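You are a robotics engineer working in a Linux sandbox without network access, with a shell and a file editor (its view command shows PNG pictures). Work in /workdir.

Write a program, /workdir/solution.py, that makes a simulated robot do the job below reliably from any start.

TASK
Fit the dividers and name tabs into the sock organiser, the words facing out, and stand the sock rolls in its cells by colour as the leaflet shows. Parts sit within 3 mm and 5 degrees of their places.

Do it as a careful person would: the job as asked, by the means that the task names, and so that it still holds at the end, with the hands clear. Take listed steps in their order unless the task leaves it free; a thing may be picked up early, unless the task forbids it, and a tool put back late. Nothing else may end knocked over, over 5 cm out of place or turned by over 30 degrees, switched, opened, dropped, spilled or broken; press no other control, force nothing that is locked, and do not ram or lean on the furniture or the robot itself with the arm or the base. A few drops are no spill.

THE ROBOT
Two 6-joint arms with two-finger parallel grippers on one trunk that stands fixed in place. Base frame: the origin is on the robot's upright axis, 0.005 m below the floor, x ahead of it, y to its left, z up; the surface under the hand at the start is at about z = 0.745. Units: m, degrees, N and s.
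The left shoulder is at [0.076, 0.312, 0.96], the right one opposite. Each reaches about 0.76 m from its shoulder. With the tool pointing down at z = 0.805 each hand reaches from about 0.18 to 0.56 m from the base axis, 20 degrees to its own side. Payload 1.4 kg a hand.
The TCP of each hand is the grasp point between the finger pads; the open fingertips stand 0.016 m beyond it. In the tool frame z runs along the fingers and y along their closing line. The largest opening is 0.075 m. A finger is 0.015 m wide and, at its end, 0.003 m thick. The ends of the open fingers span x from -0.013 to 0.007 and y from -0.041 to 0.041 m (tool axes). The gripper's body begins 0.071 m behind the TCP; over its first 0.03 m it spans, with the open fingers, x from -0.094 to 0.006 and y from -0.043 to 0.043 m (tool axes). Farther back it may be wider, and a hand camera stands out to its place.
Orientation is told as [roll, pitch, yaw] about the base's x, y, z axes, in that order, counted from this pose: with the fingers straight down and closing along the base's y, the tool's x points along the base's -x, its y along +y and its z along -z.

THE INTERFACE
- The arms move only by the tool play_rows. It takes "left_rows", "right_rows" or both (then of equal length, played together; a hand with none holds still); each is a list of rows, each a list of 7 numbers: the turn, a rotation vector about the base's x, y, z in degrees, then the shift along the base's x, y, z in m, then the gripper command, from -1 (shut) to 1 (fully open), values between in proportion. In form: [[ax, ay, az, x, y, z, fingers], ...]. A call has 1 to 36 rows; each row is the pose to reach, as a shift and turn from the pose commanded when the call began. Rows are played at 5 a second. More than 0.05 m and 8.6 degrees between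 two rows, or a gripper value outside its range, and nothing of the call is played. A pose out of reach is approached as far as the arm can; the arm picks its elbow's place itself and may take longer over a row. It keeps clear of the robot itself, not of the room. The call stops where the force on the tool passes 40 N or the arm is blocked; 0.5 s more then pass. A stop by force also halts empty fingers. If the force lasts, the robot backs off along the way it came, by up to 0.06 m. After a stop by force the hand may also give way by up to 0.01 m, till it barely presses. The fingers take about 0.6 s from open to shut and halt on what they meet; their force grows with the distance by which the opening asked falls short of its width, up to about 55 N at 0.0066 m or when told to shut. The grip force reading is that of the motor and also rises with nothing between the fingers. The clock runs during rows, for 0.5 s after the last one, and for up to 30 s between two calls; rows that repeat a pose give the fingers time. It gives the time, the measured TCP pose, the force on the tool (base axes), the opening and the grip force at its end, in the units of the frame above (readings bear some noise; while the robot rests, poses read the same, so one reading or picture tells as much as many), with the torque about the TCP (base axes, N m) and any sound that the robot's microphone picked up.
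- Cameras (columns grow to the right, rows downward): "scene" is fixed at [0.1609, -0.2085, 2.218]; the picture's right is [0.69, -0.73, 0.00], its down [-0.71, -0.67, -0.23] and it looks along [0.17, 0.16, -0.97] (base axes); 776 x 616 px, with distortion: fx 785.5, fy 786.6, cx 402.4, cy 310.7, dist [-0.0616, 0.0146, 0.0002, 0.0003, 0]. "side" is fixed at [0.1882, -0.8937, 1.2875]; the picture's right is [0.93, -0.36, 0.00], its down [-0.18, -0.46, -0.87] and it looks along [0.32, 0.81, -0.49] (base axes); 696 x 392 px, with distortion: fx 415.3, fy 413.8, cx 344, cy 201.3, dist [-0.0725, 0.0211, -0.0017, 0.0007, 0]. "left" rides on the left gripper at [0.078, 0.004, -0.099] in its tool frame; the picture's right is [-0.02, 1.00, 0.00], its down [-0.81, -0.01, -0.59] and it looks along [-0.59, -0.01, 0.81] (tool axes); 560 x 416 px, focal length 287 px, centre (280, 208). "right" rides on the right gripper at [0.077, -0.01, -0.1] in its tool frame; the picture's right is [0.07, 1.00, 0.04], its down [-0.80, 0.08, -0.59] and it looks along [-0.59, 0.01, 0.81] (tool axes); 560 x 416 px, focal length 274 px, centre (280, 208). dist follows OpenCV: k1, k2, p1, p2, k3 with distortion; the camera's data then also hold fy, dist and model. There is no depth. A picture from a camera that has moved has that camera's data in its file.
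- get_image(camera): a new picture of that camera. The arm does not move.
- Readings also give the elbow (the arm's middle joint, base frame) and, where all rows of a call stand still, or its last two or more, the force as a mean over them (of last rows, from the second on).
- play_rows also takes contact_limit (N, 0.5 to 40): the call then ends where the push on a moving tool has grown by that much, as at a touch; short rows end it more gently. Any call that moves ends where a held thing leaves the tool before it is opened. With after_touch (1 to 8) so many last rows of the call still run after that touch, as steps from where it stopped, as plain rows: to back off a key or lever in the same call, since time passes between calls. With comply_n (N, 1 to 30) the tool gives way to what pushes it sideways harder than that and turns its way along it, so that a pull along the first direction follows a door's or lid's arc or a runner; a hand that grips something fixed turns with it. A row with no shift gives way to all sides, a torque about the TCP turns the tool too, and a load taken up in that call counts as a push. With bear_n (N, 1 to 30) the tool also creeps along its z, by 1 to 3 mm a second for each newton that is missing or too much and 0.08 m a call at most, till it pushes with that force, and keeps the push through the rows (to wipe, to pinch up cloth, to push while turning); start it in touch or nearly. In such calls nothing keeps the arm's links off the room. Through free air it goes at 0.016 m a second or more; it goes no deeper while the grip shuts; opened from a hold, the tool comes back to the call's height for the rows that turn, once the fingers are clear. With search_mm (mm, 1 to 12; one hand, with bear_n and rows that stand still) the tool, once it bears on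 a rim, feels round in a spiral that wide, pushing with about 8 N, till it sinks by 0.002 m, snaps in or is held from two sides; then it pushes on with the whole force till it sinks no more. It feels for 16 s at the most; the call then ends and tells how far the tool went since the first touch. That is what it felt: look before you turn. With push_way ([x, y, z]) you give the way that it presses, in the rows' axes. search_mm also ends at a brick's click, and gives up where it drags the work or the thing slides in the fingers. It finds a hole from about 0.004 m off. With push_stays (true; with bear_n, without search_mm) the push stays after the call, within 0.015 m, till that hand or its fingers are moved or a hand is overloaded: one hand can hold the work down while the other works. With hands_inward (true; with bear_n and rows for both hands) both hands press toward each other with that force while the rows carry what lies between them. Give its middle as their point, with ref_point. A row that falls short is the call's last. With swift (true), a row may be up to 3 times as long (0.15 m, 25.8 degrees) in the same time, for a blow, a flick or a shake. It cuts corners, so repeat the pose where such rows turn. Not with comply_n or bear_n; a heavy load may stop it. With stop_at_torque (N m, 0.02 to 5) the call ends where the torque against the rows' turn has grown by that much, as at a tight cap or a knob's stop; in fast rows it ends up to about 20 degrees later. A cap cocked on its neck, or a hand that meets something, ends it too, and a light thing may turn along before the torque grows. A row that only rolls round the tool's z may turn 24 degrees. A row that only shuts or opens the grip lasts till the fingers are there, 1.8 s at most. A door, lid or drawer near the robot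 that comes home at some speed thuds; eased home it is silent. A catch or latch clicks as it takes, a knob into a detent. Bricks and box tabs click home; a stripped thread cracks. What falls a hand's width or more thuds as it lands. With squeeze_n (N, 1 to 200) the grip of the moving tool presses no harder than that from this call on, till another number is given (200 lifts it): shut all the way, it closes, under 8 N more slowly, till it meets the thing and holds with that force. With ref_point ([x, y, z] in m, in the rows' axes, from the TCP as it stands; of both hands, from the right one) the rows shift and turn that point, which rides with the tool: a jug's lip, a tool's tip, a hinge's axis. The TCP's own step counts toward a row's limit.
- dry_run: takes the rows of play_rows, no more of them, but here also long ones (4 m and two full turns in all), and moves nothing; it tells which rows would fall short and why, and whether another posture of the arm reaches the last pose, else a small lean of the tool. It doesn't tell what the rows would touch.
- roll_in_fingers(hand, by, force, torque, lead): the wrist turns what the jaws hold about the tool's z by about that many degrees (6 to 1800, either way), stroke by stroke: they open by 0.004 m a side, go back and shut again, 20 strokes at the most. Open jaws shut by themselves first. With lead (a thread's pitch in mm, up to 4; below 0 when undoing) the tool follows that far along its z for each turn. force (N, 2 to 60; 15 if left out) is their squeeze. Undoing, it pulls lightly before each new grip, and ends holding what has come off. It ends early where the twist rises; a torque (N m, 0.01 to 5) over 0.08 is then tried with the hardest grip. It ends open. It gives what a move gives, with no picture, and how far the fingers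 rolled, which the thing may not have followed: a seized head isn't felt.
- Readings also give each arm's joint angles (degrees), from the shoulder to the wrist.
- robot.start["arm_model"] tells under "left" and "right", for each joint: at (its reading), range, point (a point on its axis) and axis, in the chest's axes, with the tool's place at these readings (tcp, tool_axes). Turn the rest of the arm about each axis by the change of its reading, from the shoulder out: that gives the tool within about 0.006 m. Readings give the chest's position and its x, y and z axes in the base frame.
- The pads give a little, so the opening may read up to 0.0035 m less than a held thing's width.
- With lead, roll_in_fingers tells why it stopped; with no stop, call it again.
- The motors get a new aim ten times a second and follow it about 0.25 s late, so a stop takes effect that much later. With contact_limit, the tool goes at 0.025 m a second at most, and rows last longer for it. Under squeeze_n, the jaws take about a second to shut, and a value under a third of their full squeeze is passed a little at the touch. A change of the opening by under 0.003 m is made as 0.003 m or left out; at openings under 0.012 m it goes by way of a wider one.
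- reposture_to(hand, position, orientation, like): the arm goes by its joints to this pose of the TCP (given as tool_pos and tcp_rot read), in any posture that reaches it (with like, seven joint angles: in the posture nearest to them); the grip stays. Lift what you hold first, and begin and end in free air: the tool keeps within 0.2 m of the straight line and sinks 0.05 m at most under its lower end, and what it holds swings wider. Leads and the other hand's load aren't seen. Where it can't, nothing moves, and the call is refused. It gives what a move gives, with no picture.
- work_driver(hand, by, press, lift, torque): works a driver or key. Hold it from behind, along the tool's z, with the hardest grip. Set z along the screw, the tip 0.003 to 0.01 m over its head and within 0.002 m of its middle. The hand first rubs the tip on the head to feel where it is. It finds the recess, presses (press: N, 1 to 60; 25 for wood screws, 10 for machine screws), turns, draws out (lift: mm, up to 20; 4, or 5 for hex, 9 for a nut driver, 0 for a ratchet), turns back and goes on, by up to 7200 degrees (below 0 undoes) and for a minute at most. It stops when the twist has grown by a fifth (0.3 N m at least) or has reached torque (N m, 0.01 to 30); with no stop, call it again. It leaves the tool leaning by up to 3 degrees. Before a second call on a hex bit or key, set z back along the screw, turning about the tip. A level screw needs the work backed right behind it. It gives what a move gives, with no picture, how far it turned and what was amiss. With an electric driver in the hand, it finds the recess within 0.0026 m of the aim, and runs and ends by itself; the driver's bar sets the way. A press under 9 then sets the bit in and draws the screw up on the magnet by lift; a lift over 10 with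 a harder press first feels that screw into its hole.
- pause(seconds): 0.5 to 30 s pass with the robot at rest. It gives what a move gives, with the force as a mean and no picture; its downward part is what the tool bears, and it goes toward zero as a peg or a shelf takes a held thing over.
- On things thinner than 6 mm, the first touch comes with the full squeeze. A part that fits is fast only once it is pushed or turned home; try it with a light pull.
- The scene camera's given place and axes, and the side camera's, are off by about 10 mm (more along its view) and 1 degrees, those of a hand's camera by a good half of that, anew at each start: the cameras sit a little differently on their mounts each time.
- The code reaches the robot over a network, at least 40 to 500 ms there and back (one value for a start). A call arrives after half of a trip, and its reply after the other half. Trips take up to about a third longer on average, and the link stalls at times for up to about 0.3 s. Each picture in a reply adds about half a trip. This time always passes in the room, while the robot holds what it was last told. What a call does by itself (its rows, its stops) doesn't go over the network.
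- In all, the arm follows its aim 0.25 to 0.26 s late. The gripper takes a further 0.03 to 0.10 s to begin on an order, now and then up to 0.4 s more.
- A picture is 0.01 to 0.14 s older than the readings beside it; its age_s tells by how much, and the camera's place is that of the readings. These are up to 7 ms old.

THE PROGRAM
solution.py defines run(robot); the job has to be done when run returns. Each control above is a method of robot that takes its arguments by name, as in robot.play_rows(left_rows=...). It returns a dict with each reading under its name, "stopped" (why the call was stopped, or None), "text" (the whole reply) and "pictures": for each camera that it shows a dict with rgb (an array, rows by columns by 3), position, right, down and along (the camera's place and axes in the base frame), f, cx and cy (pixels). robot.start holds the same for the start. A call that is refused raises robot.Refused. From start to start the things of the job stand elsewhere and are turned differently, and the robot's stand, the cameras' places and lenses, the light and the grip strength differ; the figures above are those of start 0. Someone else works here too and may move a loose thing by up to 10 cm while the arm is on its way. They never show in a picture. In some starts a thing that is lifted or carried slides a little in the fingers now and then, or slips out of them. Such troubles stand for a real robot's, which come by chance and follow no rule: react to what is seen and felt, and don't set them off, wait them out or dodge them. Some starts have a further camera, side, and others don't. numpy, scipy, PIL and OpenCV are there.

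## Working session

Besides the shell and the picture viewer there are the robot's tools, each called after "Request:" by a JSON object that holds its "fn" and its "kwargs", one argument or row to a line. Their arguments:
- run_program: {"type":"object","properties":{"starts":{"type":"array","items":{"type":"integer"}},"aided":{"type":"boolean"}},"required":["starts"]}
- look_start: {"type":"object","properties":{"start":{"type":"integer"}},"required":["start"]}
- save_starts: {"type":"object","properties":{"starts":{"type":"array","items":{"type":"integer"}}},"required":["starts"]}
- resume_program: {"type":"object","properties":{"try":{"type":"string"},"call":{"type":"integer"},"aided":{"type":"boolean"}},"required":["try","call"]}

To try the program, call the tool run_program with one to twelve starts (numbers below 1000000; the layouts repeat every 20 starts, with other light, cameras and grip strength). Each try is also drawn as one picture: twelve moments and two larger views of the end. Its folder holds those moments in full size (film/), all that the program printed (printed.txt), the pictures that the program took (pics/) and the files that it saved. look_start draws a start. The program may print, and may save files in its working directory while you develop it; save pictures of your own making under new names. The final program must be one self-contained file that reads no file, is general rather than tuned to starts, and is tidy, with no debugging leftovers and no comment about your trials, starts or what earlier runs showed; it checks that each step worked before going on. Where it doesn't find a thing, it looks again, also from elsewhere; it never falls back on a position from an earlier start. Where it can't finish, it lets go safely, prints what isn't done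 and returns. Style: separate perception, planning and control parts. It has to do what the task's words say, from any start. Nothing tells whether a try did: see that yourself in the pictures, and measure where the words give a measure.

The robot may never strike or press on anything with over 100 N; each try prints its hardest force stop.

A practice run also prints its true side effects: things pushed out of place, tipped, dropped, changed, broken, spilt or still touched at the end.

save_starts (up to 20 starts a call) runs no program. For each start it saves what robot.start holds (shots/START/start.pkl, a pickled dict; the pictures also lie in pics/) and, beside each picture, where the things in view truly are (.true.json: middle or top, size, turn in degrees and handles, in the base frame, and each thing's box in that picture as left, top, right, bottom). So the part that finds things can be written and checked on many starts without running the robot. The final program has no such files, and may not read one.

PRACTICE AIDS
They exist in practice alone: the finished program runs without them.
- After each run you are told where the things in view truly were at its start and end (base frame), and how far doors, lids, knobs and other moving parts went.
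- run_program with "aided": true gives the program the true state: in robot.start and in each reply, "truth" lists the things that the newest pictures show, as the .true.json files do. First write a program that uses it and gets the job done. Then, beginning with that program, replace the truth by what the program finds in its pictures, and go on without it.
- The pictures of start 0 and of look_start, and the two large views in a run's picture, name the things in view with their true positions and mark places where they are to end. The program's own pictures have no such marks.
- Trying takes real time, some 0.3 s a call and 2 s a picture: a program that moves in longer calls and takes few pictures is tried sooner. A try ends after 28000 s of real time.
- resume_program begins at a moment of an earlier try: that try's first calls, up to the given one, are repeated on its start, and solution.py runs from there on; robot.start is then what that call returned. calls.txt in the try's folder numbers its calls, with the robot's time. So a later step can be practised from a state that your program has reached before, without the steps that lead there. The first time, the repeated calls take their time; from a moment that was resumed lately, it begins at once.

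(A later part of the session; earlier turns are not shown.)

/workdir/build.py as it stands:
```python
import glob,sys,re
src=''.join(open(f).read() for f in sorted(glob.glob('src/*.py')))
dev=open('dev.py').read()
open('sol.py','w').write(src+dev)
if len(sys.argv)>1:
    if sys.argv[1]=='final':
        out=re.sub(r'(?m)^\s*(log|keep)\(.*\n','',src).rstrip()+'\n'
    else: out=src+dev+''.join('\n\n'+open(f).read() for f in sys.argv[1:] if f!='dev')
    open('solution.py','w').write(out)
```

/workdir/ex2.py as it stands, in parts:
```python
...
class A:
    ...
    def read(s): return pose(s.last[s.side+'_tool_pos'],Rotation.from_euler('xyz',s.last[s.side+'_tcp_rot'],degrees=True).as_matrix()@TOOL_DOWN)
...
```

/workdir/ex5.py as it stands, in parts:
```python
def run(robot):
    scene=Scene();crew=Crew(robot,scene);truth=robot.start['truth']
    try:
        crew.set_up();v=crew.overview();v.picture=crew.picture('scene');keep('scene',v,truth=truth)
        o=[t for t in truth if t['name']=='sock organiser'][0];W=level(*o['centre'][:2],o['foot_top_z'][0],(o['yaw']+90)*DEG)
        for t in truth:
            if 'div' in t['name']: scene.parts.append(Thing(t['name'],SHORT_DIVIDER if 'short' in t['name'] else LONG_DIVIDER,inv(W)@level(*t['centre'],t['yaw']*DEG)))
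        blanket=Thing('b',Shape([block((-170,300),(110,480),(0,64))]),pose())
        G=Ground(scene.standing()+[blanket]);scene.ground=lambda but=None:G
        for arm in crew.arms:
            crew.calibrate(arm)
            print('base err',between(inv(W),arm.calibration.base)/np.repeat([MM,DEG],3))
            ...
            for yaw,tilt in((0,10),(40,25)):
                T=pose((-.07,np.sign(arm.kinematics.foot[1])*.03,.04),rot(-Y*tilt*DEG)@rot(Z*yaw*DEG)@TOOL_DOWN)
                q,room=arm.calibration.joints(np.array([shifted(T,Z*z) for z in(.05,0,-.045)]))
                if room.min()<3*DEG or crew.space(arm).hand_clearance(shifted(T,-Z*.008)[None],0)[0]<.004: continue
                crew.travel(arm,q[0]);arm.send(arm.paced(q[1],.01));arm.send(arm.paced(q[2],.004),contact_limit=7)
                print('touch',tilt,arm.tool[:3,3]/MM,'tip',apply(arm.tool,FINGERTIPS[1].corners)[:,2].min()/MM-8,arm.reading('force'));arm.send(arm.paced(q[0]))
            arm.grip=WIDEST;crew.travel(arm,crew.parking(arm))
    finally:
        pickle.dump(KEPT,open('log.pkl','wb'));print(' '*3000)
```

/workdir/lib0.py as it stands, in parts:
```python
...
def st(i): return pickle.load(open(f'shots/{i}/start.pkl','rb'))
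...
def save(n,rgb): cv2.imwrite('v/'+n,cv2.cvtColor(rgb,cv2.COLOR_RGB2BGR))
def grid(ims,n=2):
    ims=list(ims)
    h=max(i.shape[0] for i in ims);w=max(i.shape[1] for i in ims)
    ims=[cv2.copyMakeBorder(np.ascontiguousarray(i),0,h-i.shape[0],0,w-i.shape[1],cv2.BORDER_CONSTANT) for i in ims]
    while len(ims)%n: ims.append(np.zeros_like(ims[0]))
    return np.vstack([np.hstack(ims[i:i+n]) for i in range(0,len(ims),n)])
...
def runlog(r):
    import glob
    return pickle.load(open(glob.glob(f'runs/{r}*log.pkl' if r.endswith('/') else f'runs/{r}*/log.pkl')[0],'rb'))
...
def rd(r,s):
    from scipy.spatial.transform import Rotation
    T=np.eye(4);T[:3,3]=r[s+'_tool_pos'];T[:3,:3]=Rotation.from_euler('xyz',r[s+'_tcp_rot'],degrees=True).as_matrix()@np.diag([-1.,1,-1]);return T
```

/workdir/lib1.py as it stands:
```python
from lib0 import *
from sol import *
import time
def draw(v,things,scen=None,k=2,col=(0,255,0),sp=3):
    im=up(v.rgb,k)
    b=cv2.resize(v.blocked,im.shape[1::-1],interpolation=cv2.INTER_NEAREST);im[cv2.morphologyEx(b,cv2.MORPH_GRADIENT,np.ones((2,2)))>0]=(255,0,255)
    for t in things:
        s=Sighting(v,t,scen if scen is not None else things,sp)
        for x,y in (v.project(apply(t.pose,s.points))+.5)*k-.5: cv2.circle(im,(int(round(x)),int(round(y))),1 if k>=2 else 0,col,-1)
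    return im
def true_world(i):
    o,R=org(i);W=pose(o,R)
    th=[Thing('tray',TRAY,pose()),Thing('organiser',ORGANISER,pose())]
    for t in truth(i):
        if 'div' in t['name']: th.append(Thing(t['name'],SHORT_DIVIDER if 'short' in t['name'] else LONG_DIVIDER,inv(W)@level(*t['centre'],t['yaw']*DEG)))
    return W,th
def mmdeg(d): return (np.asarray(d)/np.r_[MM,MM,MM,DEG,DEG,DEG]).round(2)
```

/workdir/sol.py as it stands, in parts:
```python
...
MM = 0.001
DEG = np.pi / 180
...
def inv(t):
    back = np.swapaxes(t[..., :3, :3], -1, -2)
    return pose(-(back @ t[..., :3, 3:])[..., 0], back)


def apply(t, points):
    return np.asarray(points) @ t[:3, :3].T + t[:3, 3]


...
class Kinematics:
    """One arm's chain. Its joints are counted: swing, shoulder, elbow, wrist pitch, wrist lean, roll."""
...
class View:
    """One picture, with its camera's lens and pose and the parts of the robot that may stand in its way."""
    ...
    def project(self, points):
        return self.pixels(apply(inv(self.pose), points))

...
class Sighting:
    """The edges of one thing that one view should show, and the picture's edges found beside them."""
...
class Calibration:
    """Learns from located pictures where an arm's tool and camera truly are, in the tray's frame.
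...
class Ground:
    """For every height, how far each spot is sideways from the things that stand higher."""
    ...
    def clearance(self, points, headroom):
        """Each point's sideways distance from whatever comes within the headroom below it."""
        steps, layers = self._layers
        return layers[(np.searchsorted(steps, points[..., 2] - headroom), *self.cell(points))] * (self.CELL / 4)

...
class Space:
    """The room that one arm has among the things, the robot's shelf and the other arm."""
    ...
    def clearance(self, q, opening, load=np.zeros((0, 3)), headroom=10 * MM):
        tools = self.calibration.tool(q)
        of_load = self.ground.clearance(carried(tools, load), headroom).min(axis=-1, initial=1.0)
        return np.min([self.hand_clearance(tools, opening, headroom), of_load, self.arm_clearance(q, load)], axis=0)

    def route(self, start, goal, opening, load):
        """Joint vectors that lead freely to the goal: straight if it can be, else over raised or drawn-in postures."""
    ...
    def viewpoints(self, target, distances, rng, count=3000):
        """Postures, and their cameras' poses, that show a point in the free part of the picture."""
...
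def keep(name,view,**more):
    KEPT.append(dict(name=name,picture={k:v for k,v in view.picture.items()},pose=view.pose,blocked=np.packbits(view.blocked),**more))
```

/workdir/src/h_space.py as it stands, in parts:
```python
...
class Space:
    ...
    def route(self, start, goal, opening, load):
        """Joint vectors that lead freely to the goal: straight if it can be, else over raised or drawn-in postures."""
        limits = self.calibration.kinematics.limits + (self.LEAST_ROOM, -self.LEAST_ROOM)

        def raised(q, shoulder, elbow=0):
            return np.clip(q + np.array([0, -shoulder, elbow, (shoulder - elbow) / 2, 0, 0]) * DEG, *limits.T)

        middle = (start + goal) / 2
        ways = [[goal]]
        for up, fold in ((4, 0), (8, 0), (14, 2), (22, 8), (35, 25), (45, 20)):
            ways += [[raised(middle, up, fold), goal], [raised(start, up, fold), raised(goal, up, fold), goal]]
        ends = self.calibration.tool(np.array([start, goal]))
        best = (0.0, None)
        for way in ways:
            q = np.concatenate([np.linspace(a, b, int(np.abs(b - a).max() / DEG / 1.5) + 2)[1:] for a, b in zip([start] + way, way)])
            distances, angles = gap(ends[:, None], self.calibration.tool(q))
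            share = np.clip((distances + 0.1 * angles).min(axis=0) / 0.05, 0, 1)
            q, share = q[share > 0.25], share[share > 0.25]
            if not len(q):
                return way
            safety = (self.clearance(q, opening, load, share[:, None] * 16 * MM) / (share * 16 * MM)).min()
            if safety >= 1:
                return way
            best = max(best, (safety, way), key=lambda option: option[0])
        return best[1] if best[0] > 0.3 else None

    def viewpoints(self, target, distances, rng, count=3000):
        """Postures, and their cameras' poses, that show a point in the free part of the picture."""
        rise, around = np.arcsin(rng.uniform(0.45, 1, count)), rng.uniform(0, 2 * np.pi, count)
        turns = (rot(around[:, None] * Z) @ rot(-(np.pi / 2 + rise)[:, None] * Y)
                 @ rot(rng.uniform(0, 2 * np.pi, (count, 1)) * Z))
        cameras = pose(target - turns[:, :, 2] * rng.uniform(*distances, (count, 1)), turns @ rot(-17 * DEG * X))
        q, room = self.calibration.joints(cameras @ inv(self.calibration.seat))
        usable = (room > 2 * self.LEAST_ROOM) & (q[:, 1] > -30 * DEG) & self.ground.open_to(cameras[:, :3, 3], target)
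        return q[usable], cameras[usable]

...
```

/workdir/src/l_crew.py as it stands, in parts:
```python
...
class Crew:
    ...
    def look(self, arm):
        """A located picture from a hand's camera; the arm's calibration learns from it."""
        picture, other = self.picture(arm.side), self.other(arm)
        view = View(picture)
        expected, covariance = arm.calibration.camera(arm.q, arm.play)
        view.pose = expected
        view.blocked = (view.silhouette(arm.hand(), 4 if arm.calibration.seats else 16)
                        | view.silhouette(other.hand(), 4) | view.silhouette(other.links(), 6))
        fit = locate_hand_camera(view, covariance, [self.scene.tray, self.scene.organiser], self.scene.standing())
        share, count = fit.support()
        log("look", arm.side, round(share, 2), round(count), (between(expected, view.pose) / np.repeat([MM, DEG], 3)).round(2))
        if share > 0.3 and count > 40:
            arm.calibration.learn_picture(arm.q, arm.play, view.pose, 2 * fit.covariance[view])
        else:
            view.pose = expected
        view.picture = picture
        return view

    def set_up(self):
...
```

```bash
cd /workdir && cut -c1-150 runs/008_start2/printed.txt | head -70; grep -v "^look" runs/008_start10/printed.txt | cut -c1-150
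```

```text
look left 0.59 666 [ 3.74 10.71 25.22  0.29  2.    3.65]
look left 0.63 666 [ 3.2  -1.76  8.36  0.21  0.26  0.66]
look left 0.58 426 [-4.78  4.91  2.53  1.13 -0.34 -0.43]
look left 0.59 668 [-2.36 -0.4   2.57  0.46  0.38 -0.2 ]
fingers 0.8 [ 0.32 -0.04  1.98  0.16  0.11  0.23]
look left 0.48 399 [ 0.36  0.68  1.89  0.14 -0.07 -0.1 ]
fingers 0.75 [ 0.35  0.15  0.03  0.15 -0.06  0.27]
look left 0.48 392 [-0.99 -0.59  0.84 -0.09 -0.04 -0.39]
fingers 0.62 [ 1.09  0.15 -0.89  0.2  -0.04  0.4 ]
look left 0.63 609 [ 1.5   0.11 -0.47  0.29 -0.16  0.16]
fingers 0.82 [-0.16 -0.15  0.1  -0.2   0.03 -0.43]
                                                                                                                                                      
Traceback (most recent call last):
  File "solution.py", line 1089, in run
    crew.calibrate(arm)
    ~~~~~~~~~~~~~~^^^^^
  File "solution.py", line 1060, in calibrate
    self.travel(arm, space.first_clear(q[np.argsort(0.5 * np.abs(q - arm.q).max(axis=1) - worth)], WIDEST, 0.03 if turn else 0.06))
    ~~~~~~~~~~~^^^^^^^^^^^^^^^^^^^^^^^^^^^^^^^^^^^^^^^^^^^^^^^^^^^^^^^^^^^^^^^^^^^^^^^^^^^^^^^^^^^^^^^^^^^^^^^^^^^^^^^^^^^^^^^^^^^^
  File "solution.py", line 1005, in travel
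    raise Setback(f"there is no free way for the {arm}")
<run_path>.Setback: there is no free way for the left hand
fingers 0.89 [1.44 0.32 1.68 0.22 0.31 0.34]
fingers 0.81 [0.06 0.05 0.42 0.17 0.04 0.21]
fingers 0.72 [ 0.88  0.04 -0.46  0.32 -0.11  0.25]
fingers 0.82 [-0.2  -0.01  0.31  0.12  0.11  0.12]
fingers 0.86 [-0.22 -0.15 -0.04 -0.04 -0.12 -0.17]
base err [18.39 -0.48 -1.97  0.07 -0.08 -0.6 ]
touch 10 [-68.83  29.86  25.28] tip 0.3140996104921623 [0.0, -0.9, 0.7]
touch 25 [-67.57  27.64  25.2 ] tip -0.4208294437810336 [-0.9, 0.4, -0.4]
fingers 0.84 [ 1.12  1.39  1.26 -0.08 -0.11  0.02]
fingers 0.84 [ 0.17 -0.11  0.16 -0.17 -0.05 -0.3 ]
fingers 0.7 [ 0.78 -0.02 -0.74  0.01 -0.18 -0.2 ]
fingers 0.88 [-0.07  0.05 -0.09  0.09 -0.19  0.12]
fingers 0.84 [-0.2   0.04 -0.39 -0.02 -0.14  0.02]
base err [ 7.11  1.31 -0.18 -0.11 -0.11  0.29]
                                                                                                                                                      
Traceback (most recent call last):
  File "solution.py", line 1102, in run
    crew.travel(arm,g);v=crew.look(arm);keep(name,v,side=arm.side,tool=arm.tool,target=p);seen.append(unit(v.pose[:3,3]-p))
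    ~~~~~~~~~~~^^^^^^^
  File "solution.py", line 1005, in travel
    raise Setback(f"there is no free way for the {arm}")
<run_path>.Setback: there is no free way for the right hand
```

```bash
cd /workdir && grep "^look" runs/008_start10/printed.txt; cat > t13.py <<'E'
from lib1 import *
W,th=true_world(1);g=Ground(th)
d=st(1);k=Kinematics(d,'right');c=Calibration(k,inv(W),inv(rd(d,'right'))@View(d['pictures']['right']).told);S=Space(c,g)
rng=np.random.default_rng(0);Q=[]
for p in([0,0,.06],[0,-.12,.06],[-.1,-.39,.03]):
    q,cam=S.viewpoints(np.array(p),(.13,.28),rng);q=q[:200];Q+=list(q[S.clearance(q,.075,headroom=.02)>.02][:40])
Q=np.array(Q);t=time.time();n=0
for _ in range(200):
    a,b=Q[rng.integers(len(Q),size=2)]
    if S.route(a,b,.075,np.zeros((0,3))) is None:
        n+=1
        if n<5: print((a/DEG).round(),(b/DEG).round(),(S.clearance(np.linspace(a,b,15),.075)/MM).round())
print(n,time.time()-t)
E
python3 t13.py
```

```text
look left 0.66 748 [-9.84 -2.56  5.7  -2.13  2.82  3.01]
look left 0.65 657 [ 2.29 -8.53 -7.13  1.56  0.22 -0.12]
look left 0.69 445 [-4.89 -1.3   0.15  0.96 -0.25 -0.63]
look left 0.71 870 [-0.42  0.77  0.06  0.22 -0.18  0.1 ]
look left 0.59 543 [ 0.12 -2.12  0.26 -0.4   0.12 -0.22]
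look left 0.58 320 [ 0.15  1.92  0.03  0.12 -0.21 -0.42]
look left 0.69 707 [-0.25  1.    0.3   0.2  -0.39 -0.04]
look left 0.7 775 [ 1.42  0.03  1.29  0.29 -0.49  0.22]
look left 0.73 483 [ 0.71  0.86 -0.44  0.16 -0.1  -0.06]
look left 0.61 319 [-0.87 -1.54 -1.38 -0.04  0.34 -0.22]
look left 0.68 345 [ 0.12 -0.43 -0.28 -0.09  0.04 -0.  ]
look left 0.68 320 [ 0.33  0.21 -0.14 -0.2   0.23 -0.01]
look right 0.65 679 [ 4.88 -2.76 14.3  -1.89 -0.57 -2.72]
look right 0.53 497 [ 2.05  1.02  2.81  0.73  0.4  -0.52]
look right 0.53 452 [11.42  3.49  0.8   1.41 -0.52  0.18]
look right 0.64 726 [-0.91  0.97  4.16  0.44 -0.37  0.07]
look right 0.58 590 [ 0.03 -0.18  2.68  0.12  0.19 -0.5 ]
look right 0.54 621 [ 1.32  0.05 -1.23 -0.06  0.14 -0.12]
look right 0.63 436 [ 1.27 -1.69  0.26 -0.19 -0.26 -0.14]
look right 0.56 533 [-0.42  0.55 -0.06  0.11 -0.04  0.01]
look right 0.29 131 [ 0.06  0.53 -0.76  0.15 -0.21  0.12]
look right 0.22 131 [-0.86 -1.28  0.05 -0.02  0.14  0.08]
look right 0.3 245 [-0.61  0.22 -1.85 -0.38 -0.08 -0.28]
look right 0.39 279 [-0.43  1.17 -0.72 -0.03 -0.55 -0.18]
look right 0.61 229 [-0.72  1.09 -0.47  0.   -0.17  0.09]
look right 0.43 233 [-0.67 -0.21  0.96 -0.14 -0.26 -0.13]
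look right 0.34 142 [ 2.14 -1.55  0.61 -0.19 -0.07  0.11]
look right 0.54 60 [ 0.27  0.76  0.19  0.05 -0.24  0.45]
look right 0.64 382 [ 0.38  0.4  -0.77  0.29 -0.15  0.57]
[ -6.   6.  47. -42. -42. -95.] [-99.  46.  29. -34.  39. -35.] [ 28.  20.  10.  -0.  -7. -13. -17. -20. -20. -21. -13.  -3.   6.  16.  27.]
[-67.  -3.  44. -43.  26.  18.] [ 21. -23.  53. -58.  -9. -91.] [22. 15. 12.  6.  8. 19. 23. 30. 34. 40. 44. 47. 48. 46. 43.]
[-67.  -3.  44. -43.  26.  18.] [-18. -13.  64. -78.  41. -37.] [22. 17. 13. 10.  4.  3. 10. 13. 14. 14. 15. 16. 18. 20. 23.]
[-113.   53.   18.   -9.   31.  -89.] [ -5.   0.  59. -83.  20. -87.] [35. 40. 41. 35. 26. 15.  6.  3.  3.  6. 39. 56. 71. 77. 74.]
4 3.8979876041412354
```

```bash
cd /workdir && python3 - <<'E'
s=open('src/h_space.py').read()
s=s.replace('''        for up, fold in ((4, 0), (8, 0), (14, 2), (22, 8), (35, 25), (45, 20)):
            ways += [[raised(middle, up, fold), goal], [raised(start, up, fold), raised(goal, up, fold), goal]]
''','''        for up, fold in ((4, 0), (8, 0), (4, -10), (14, 2), (-5, -25), (22, 8), (15, -15), (35, 25), (45, 20)):
            ways += [[raised(middle, up, fold), goal], [raised(start, up, fold), raised(goal, up, fold), goal]]
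        aloft = [q * (1, 0, 0, 0, 0, 1) + np.radians([0, 5, -15, -20, 0, 0]) for q in (start, goal)]
        ways += [aloft + [goal], [raised(start, 6)] + aloft + [raised(goal, 6), goal]]
''')
s=s.replace("(q[:, 1] > -30 * DEG) & self","(q[:, 1] > -25 * DEG) & (abs(q[:, 4]) < 55 * DEG)\n        usable &= self")
open('src/h_space.py','w').write(s)
s=open('src/l_crew.py').read()
s=s.replace('''        view.picture = picture
''','''        view.picture = picture
        keep("look", view, side=arm.side, q=arm.q, play=arm.play, aim=arm.aim, tool=arm.tool, opening=arm.opening, cov=fit.covariance[view], share=share, count=count)
''')
open('src/l_crew.py','w').write(s)
s=open('ex5.py').read()
s=s.replace("keep(name,v,side=arm.side,tool=arm.tool,target=p)","KEPT[-1].update(name=name,target=p)").replace("keep('scene',v,truth=truth)","keep('scene',v,truth=truth,cal={a.side:(a.calibration.first_base,a.calibration.first_seat) for a in crew.arms})").replace(";print(' '*3000)",";print('\\n'*3000)")
open('ex5.py','w').write(s)
E
python3 build.py ex5.py; python3 t13.py
```

```text
0 2.9417169094085693
```

Request:
{"fn": "run_program", "kwargs": {
  "starts": [2,10,13,15,17,18],
  "aided": true
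}}

```text
start 2: the program ran to its end; ended at 244 s after 98 calls; force stops 0; side effects: none; picture: runs/009_start2/film.png
truly, at the start (base frame, m): sock organiser middle [0.437, 0.066, 0.767], turned -94.0 degrees; short divider middle [0.426, -0.078, 0.763], turned -177.0 degrees; short divider middle [0.423, -0.141, 0.763], turned 176.0 degrees; short divider middle [0.41, -0.182, 0.763], turned 177.0 degrees; long divider middle [0.417, -0.224, 0.763], turned 176.0 degrees; long divider middle [0.412, -0.247, 0.763], turned 177.0 degrees; yellow name tab middle [0.37, -0.334, 0.751], turned 64.0 degrees; orange name tab middle [0.462, -0.378, 0.749], turned 42.0 degrees; green name tab middle [0.274, -0.315, 0.749], turned 122.0 degrees; yellow sock roll middle [0.381, 0.252, 0.772], turned 85.0 degrees; yellow sock roll middle [0.485, 0.221, 0.772], turned -140.0 degrees; blue sock roll middle [0.345, 0.328, 0.772], turned -91.0 degrees; blue sock roll middle [0.321, 0.23, 0.772], turned -135.0 degrees; white sock roll middle [0.499, 0.297, 0.772], turned 145.0 degrees; white sock roll middle [0.66, 0.368, 0.766], turned 11.0 degrees; red sock roll middle [0.433, 0.405, 0.772], turned 4.0 degrees
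truly, at the end (base frame, m): sock organiser middle [0.437, 0.066, 0.767], turned -94.0 degrees; short divider middle [0.426, -0.078, 0.763], turned -177.0 degrees; short divider middle [0.423, -0.141, 0.763], turned 176.0 degrees; short divider middle [0.41, -0.182, 0.763], turned 177.0 degrees; long divider middle [0.417, -0.224, 0.763], turned 176.0 degrees; long divider middle [0.412, -0.247, 0.763], turned 177.0 degrees; yellow name tab middle [0.37, -0.334, 0.751], turned 64.0 degrees; orange name tab middle [0.462, -0.379, 0.749], turned 42.0 degrees; green name tab middle [0.274, -0.315, 0.749], turned 122.0 degrees; yellow sock roll middle [0.381, 0.252, 0.772], turned 85.0 degrees; yellow sock roll middle [0.485, 0.221, 0.772], turned -140.0 degrees; blue sock roll middle [0.345, 0.328, 0.772], turned -91.0 degrees; blue sock roll middle [0.321, 0.23, 0.772], turned -135.0 degrees; white sock roll middle [0.499, 0.297, 0.772], turned 145.0 degrees; white sock roll middle [0.66, 0.368, 0.766], turned 11.0 degrees; red sock roll middle [0.433, 0.405, 0.772], turned 4.0 degrees

start 10: the program ran to its end; ended at 205 s after 97 calls; force stops 0; side effects: none; picture: runs/009_start10/film.png
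truly, at the start (base frame, m): sock organiser middle [0.406, 0.105, 0.777], turned -84.0 degrees; short divider middle [0.426, -0.044, 0.773], turned -174.0 degrees; short divider middle [0.428, -0.101, 0.773], turned -174.0 degrees; short divider middle [0.433, -0.143, 0.773], turned -174.0 degrees; long divider middle [0.437, -0.185, 0.773], turned -174.0 degrees; long divider middle [0.442, -0.226, 0.773], turned -174.0 degrees; yellow name tab middle [0.405, -0.342, 0.759], turned 84.0 degrees; orange name tab middle [0.528, -0.373, 0.759], turned 157.0 degrees; green name tab middle [0.316, -0.304, 0.758], turned 102.0 degrees; yellow sock roll middle [0.341, 0.292, 0.782], turned -39.0 degrees; yellow sock roll middle [0.312, 0.456, 0.782], turned 102.0 degrees; blue sock roll middle [0.427, 0.375, 0.782], turned -123.0 degrees; blue sock roll middle [0.273, 0.387, 0.782], turned 107.0 degrees; white sock roll middle [0.356, 0.361, 0.782], turned 78.0 degrees; white sock roll middle [0.556, 0.587, 0.776], turned 66.0 degrees; red sock roll middle [0.427, 0.443, 0.782], turned 117.0 degrees
truly, at the end (base frame, m): sock organiser middle [0.406, 0.105, 0.777], turned -84.0 degrees; short divider middle [0.426, -0.044, 0.773], turned -174.0 degrees; short divider middle [0.428, -0.101, 0.773], turned -174.0 degrees; short divider middle [0.433, -0.143, 0.773], turned -174.0 degrees; long divider middle [0.437, -0.185, 0.773], turned -174.0 degrees; long divider middle [0.442, -0.226, 0.773], turned -174.0 degrees; yellow name tab middle [0.405, -0.342, 0.759], turned 84.0 degrees; orange name tab middle [0.528, -0.373, 0.759], turned 157.0 degrees; green name tab middle [0.316, -0.304, 0.758], turned 102.0 degrees; yellow sock roll middle [0.341, 0.292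, 0.782], turned -39.0 degrees; yellow sock roll middle [0.312, 0.456, 0.782], turned 102.0 degrees; blue sock roll middle [0.427, 0.375, 0.782], turned -123.0 degrees; blue sock roll middle [0.273, 0.387, 0.782], turned 107.0 degrees; white sock roll middle [0.356, 0.361, 0.782], turned 78.0 degrees; white sock roll middle [0.556, 0.587, 0.776], turned 66.0 degrees; red sock roll middle [0.427, 0.443, 0.782], turned 117.0 degrees

start 13: the program ran to its end; ended at 224 s after 98 calls; force stops 0; side effects: none; picture: runs/009_start13/film.png
truly, at the start (base frame, m): sock organiser middle [0.451, 0.021, 0.78], turned -90.0 degrees; short divider middle [0.442, -0.158, 0.776], turned -180.0 degrees; short divider middle [0.437, -0.204, 0.776], turned -178.0 degrees; short divider middle [0.452, -0.228, 0.776], turned -180.0 degrees; long divider middle [0.453, -0.27, 0.776], turned -180.0 degrees; long divider middle [0.453, -0.312, 0.776], turned 1.0 degrees; yellow name tab middle [0.475, -0.387, 0.766], turned 70.0 degrees; orange name tab middle [0.519, -0.34, 0.763], turned -152.0 degrees; green name tab middle [0.32, -0.383, 0.763], turned -155.0 degrees; yellow sock roll middle [0.582, 0.208, 0.785], turned 125.0 degrees; yellow sock roll middle [0.472, 0.357, 0.785], turned -23.0 degrees; blue sock roll middle [0.344, 0.352, 0.785], turned -14.0 degrees; blue sock roll middle [0.331, 0.259, 0.785], turned -147.0 degrees; white sock roll middle [0.323, 0.174, 0.785], turned -84.0 degrees; white sock roll middle [0.641, 0.4, 0.782], turned 104.0 degrees; red sock roll middle [0.406, 0.267, 0.785], turned 55.0 degrees
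truly, at the end (base frame, m): sock organiser middle [0.451, 0.021, 0.78], turned -90.0 degrees; short divider middle [0.442, -0.158, 0.776], turned -180.0 degrees; short divider middle [0.437, -0.204, 0.776], turned -178.0 degrees; short divider middle [0.452, -0.228, 0.776], turned -180.0 degrees; long divider middle [0.453, -0.27, 0.776], turned -180.0 degrees; long divider middle [0.453, -0.312, 0.776], turned 1.0 degrees; yellow name tab middle [0.475, -0.387, 0.766], turned 70.0 degrees; orange name tab middle [0.519, -0.34, 0.763], turned -152.0 degrees; green name tab middle [0.32, -0.383, 0.763], turned -155.0 degrees; yellow sock roll middle [0.582, 0.208, 0.785], turned 125.0 degrees; yellow sock roll middle [0.472, 0.357, 0.785], turned -23.0 degrees; blue sock roll middle [0.344, 0.352, 0.785], turned -14.0 degrees; blue sock roll middle [0.331, 0.259, 0.785], turned -147.0 degrees; white sock roll middle [0.323, 0.174, 0.785], turned -84.0 degrees; white sock roll middle [0.641, 0.4, 0.782], turned 104.0 degrees; red sock roll middle [0.406, 0.267, 0.785], turned 55.0 degrees

start 15: the program ran to its end; ended at 217 s after 97 calls; force stops 0; side effects: none; picture: runs/009_start15/film.png
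truly, at the start (base frame, m): sock organiser middle [0.431, 0.019, 0.766], turned -92.0 degrees; short divider middle [0.424, -0.146, 0.762], turned 178.0 degrees; short divider middle [0.418, -0.207, 0.762], turned 178.0 degrees; short divider middle [0.42, -0.23, 0.762], turned 178.0 degrees; long divider middle [0.419, -0.272, 0.762], turned 178.0 degrees; long divider middle [0.417, -0.314, 0.762], turned 178.0 degrees; yellow name tab middle [0.425, -0.344, 0.753], turned 157.0 degrees; orange name tab middle [0.5, -0.374, 0.758], turned -92.0 degrees; green name tab middle [0.301, -0.413, 0.741], turned 178.0 degrees; yellow sock roll middle [0.314, 0.261, 0.771], turned 42.0 degrees; yellow sock roll middle [0.315, 0.386, 0.771], turned -157.0 degrees; blue sock roll middle [0.385, 0.174, 0.771], turned 49.0 degrees; blue sock roll middle [0.576, 0.351, 0.771], turned 88.0 degrees; white sock roll middle [0.555, 0.204, 0.771], turned 86.0 degrees; white sock roll middle [0.321, 0.188, 0.771], turned -131.0 degrees; red sock roll middle [0.421, 0.375, 0.771], turned -89.0 degrees
truly, at the end (base frame, m): sock organiser middle [0.431, 0.019, 0.766], turned -92.0 degrees; short divider middle [0.424, -0.146, 0.762], turned 178.0 degrees; short divider middle [0.418, -0.207, 0.762], turned 178.0 degrees; short divider middle [0.42, -0.23, 0.762], turned 178.0 degrees; long divider middle [0.419, -0.272, 0.762], turned 178.0 degrees; long divider middle [0.417, -0.314, 0.762], turned 178.0 degrees; yellow name tab middle [0.425, -0.344, 0.753], turned 157.0 degrees; orange name tab middle [0.5, -0.374, 0.758], turned -92.0 degrees; green name tab middle [0.301, -0.413, 0.741], turned 178.0 degrees; yellow sock roll middle [0.314, 0.261, 0.771], turned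 42.0 degrees; yellow sock roll middle [0.315, 0.386, 0.771], turned -157.0 degrees; blue sock roll middle [0.385, 0.174, 0.771], turned 49.0 degrees; blue sock roll middle [0.576, 0.351, 0.771], turned 88.0 degrees; white sock roll middle [0.555, 0.204, 0.771], turned 86.0 degrees; white sock roll middle [0.321, 0.188, 0.771], turned -131.0 degrees; red sock roll middle [0.421, 0.375, 0.771], turned -89.0 degrees

start 17: the program ran to its end; ended at 252 s after 97 calls; force stops 0; side effects: none; picture: runs/009_start17/film.png
truly, at the start (base frame, m): sock organiser middle [0.427, 0.074, 0.773], turned -92.0 degrees; short divider middle [0.415, -0.107, 0.769], turned 178.0 degrees; short divider middle [0.421, -0.133, 0.769], turned 178.0 degrees; short divider middle [0.419, -0.175, 0.769], turned 178.0 degrees; long divider middle [0.418, -0.217, 0.769], turned 178.0 degrees; long divider middle [0.417, -0.259, 0.769], turned 178.0 degrees; yellow name tab middle [0.415, -0.316, 0.765], turned -92.0 degrees; orange name tab middle [0.493, -0.347, 0.765], turned -3.0 degrees; green name tab middle [0.367, -0.291, 0.754], turned -48.0 degrees; yellow sock roll middle [0.467, 0.326, 0.778], turned -38.0 degrees; yellow sock roll middle [0.38, 0.417, 0.778], turned 154.0 degrees; blue sock roll middle [0.448, 0.262, 0.778], turned 148.0 degrees; blue sock roll middle [0.379, 0.34, 0.778], turned 38.0 degrees; white sock roll middle [0.382, 0.233, 0.778], turned 83.0 degrees; white sock roll middle [0.316, 0.321, 0.778], turned -45.0 degrees; red sock roll middle [0.559, 0.425, 0.778], turned -170.0 degrees
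truly, at the end (base frame, m): sock organiser middle [0.427, 0.074, 0.773], turned -92.0 degrees; short divider middle [0.415, -0.107, 0.769], turned 178.0 degrees; short divider middle [0.421, -0.133, 0.769], turned 178.0 degrees; short divider middle [0.419, -0.175, 0.769], turned 178.0 degrees; long divider middle [0.418, -0.217, 0.769], turned 178.0 degrees; long divider middle [0.417, -0.259, 0.769], turned 178.0 degrees; yellow name tab middle [0.415, -0.316, 0.765], turned -92.0 degrees; orange name tab middle [0.493, -0.347, 0.764], turned -3.0 degrees; green name tab middle [0.367, -0.291, 0.754], turned -48.0 degrees; yellow sock roll middle [0.467, 0.326, 0.778], turned -38.0 degrees; yellow sock roll middle [0.38, 0.417, 0.778], turned 154.0 degrees; blue sock roll middle [0.448, 0.262, 0.778], turned 148.0 degrees; blue sock roll middle [0.379, 0.34, 0.778], turned 38.0 degrees; white sock roll middle [0.382, 0.233, 0.778], turned 83.0 degrees; white sock roll middle [0.316, 0.321, 0.778], turned -45.0 degrees; red sock roll middle [0.559, 0.425, 0.778], turned -170.0 degrees

start 18: the program ran to its end; ended at 209 s after 97 calls; force stops 0; side effects: none; picture: runs/009_start18/film.png
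truly, at the start (base frame, m): sock organiser middle [0.499, 0.021, 0.772], turned -88.0 degrees; short divider middle [0.505, -0.144, 0.768], turned 3.0 degrees; short divider middle [0.507, -0.186, 0.768], turned -178.0 degrees; short divider middle [0.508, -0.228, 0.768], turned -178.0 degrees; long divider middle [0.509, -0.27, 0.768], turned -178.0 degrees; long divider middle [0.511, -0.312, 0.768], turned -178.0 degrees; yellow name tab middle [0.541, -0.4, 0.759], turned -157.0 degrees; orange name tab middle [0.584, -0.385, 0.762], turned -56.0 degrees; green name tab middle [0.384, -0.37, 0.754], turned -23.0 degrees; yellow sock roll middle [0.528, 0.218, 0.777], turned 109.0 degrees; yellow sock roll middle [0.366, 0.391, 0.777], turned -98.0 degrees; blue sock roll middle [0.358, 0.255, 0.777], turned 172.0 degrees; blue sock roll middle [0.511, 0.289, 0.777], turned 69.0 degrees; white sock roll middle [0.386, 0.193, 0.777], turned -143.0 degrees; white sock roll middle [0.469, 0.171, 0.777], turned 94.0 degrees; red sock roll middle [0.454, 0.367, 0.777], turned 110.0 degrees
truly, at the end (base frame, m): sock organiser middle [0.499, 0.021, 0.772], turned -88.0 degrees; short divider middle [0.505, -0.144, 0.768], turned 3.0 degrees; short divider middle [0.507, -0.186, 0.768], turned -178.0 degrees; short divider middle [0.508, -0.228, 0.768], turned -178.0 degrees; long divider middle [0.509, -0.27, 0.768], turned -178.0 degrees; long divider middle [0.511, -0.312, 0.768], turned -178.0 degrees; yellow name tab middle [0.541, -0.4, 0.759], turned -157.0 degrees; orange name tab middle [0.584, -0.385, 0.762], turned -56.0 degrees; green name tab middle [0.384, -0.37, 0.754], turned -23.0 degrees; yellow sock roll middle [0.528, 0.218, 0.777],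 turned 109.0 degrees; yellow sock roll middle [0.366, 0.391, 0.777], turned -98.0 degrees; blue sock roll middle [0.358, 0.255, 0.777], turned 172.0 degrees; blue sock roll middle [0.511, 0.289, 0.777], turned 69.0 degrees; white sock roll middle [0.386, 0.193, 0.777], turned -143.0 degrees; white sock roll middle [0.469, 0.171, 0.777], turned 94.0 degrees; red sock roll middle [0.454, 0.367, 0.777], turned 110.0 degrees
```

```bash
cd /workdir; grep -h "base err\|touch\|no view" runs/009_*/printed.txt | cut -c1-70; cat >> lib1.py <<'E'
def mkview(e):
    v=View(e['picture']);v.pose=e['pose'];v.blocked=np.unpackbits(e['blocked'])[:v.blocked.size].reshape(v.blocked.shape);return v
def crop(v,p,mm=32,out=200,im=None,k=1):
    c=v.project(np.array([p]))[0];r=mm*MM*v.focal[0]/apply(inv(v.pose),p)[2]
    s=out/2/r;im=v.rgb if im is None else im
    return cv2.warpAffine(im,np.array([[s/k,0,out/2-s*c[0]+s*(.5/k-.5)],[0,s/k,out/2-s*c[1]+s*(.5/k-.5)]]),(out,out),flags=cv2.INTER_CUBIC)
def cropdraw(v,p,things,scen,mm=32,out=200,col=(255,0,255)):
    im=crop(v,p,mm,out);c=v.project(np.array([p]))[0];s=out/2/(mm*MM*v.focal[0]/apply(inv(v.pose),p)[2])
    for t in things:
        S=Sighting(v,t,scen,2)
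        for x,y in (v.project(apply(t.pose,S.points))-c)*s+out/2: cv2.circle(im,(int(round(x)),int(round(y))),1 if out>=260 else 0,col,-1)
    return im
E
cat > t14.py <<'E'
from lib1 import *
import sys
ims=[]
for i in map(int,sys.argv[1:]):
    for e in runlog(f'009_start{i}/'):
        if 'tab' in e['name']: ims.append(crop(mkview(e),e['target']-Z*.01,out=190))
save('a.png',grid(ims,8))
E
python3 t14.py 2 10 13 15
```

```text
base err [17.36  1.32 -2.12  0.1  -0.1  -0.77]
touch 10 [-68.55  30.23  24.96] tip -0.007172162756391209 [0.3, -0.8, 
touch 25 [-68.58  27.52  25.44] tip -0.18993111868200607 [3.3, -1.7, 0
base err [ 6.97  1.19 -0.43 -0.11 -0.11  0.31]
touch 10 [-66.35 -29.72  30.03] tip 5.032204088073881 [2.4, 3.5, 0.7]
touch 25 [-67.31 -28.35  27.52] tip 1.8901054837811113 [1.4, 2.9, 0.7]
base err [10.31  2.05 -3.67  0.09 -0.09 -0.56]
touch 10 [-67.94  30.34  25.25] tip 0.26763823384663077 [2.5, -1.9, 2.
touch 25 [-67.29  28.62  25.01] tip -0.6026773232748441 [0.8, -0.4, 0.
base err [ 3.11  6.99  0.28 -0.08 -0.07 -0.17]
touch 10 [-69.73 -28.81  27.74] tip 2.7578701562972068 [-0.7, -0.9, -0
touch 25 [-69.62 -29.63  27.32] tip 1.6781854635994353 [1.0, 1.4, -0.1
base err [ 6.27 -1.32  0.3   0.08 -0.11  0.28]
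touch 10 [-69.3   30.49  25.83] tip 0.8575713359557575 [0.0, 0.9, 0.3]
touch 25 [-68.09  29.    26.35] tip 0.7259367112521691 [-0.5, -0.8, 0.
base err [21.02 -5.06 -5.58 -0.08 -0.05  0.32]
touch 10 [-67.25 -32.67  25.88] tip 0.8868600246136644 [-0.8, 1.3, 0.6
touch 25 [-64.29 -30.9   26.53] tip 0.8834296563702129 [0.4, 1.8, 1.0]
base err [-11.72   2.58   0.33  -0.03  -0.04  -0.82]
touch 10 [-69.34  30.46  24.8 ] tip -0.1664480539875015 [1.0, -0.6, 1.
touch 25 [-67.23  28.78  25.2 ] tip -0.4161230354596288 [1.2, -1.0, 0.
base err [ 3.2   1.21  0.11 -0.08 -0.08  0.11]
touch 10 [-66.33 -32.52  26.92] tip 1.9338361141339675 [-0.3, -0.5, 0.
touch 25 [-67.16 -31.98  26.01] tip 0.36474462453364076 [1.0, 1.1, 1.7
base err [ 9.62  0.01 -2.64  0.11 -0.11  0.1 ]
touch 10 [-67.36  31.43  25.15] tip 0.15537585259711406 [1.7, -1.2, 2.
touch 25 [-67.99  30.35  25.67] tip 0.04296580928991567 [3.9, -3.8, -1
base err [ 9.8   0.01 -1.51 -0.13 -0.1  -0.03]
touch 10 [-68.84 -28.33  26.97] tip 2.0114067505408695 [-0.1, 1.0, 0.2
touch 25 [-68.53 -28.82  26.29] tip 0.6575904132781201 [0.8, -0.3, -0.
base err [18.23 -0.88 -3.23  0.1  -0.11  0.24]
touch 10 [-69.26  29.56  24.74] tip -0.25039973303244256 [2.0, -1.6, 1
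touch 25 [-66.71  28.14  24.68] tip -0.9476220513182785 [2.5, -1.5, -0
base err [-6.05 -1.31 -0.14 -0.14 -0.12  0.16]
touch 10 [-69.78 -29.55  26.32] tip 1.3605762623353783 [1.7, 3.4, 1.2]
touch 25 [-69.43 -30.25  27.42] tip 1.7735253691972925 [-0.3, -1.8, 0.
```

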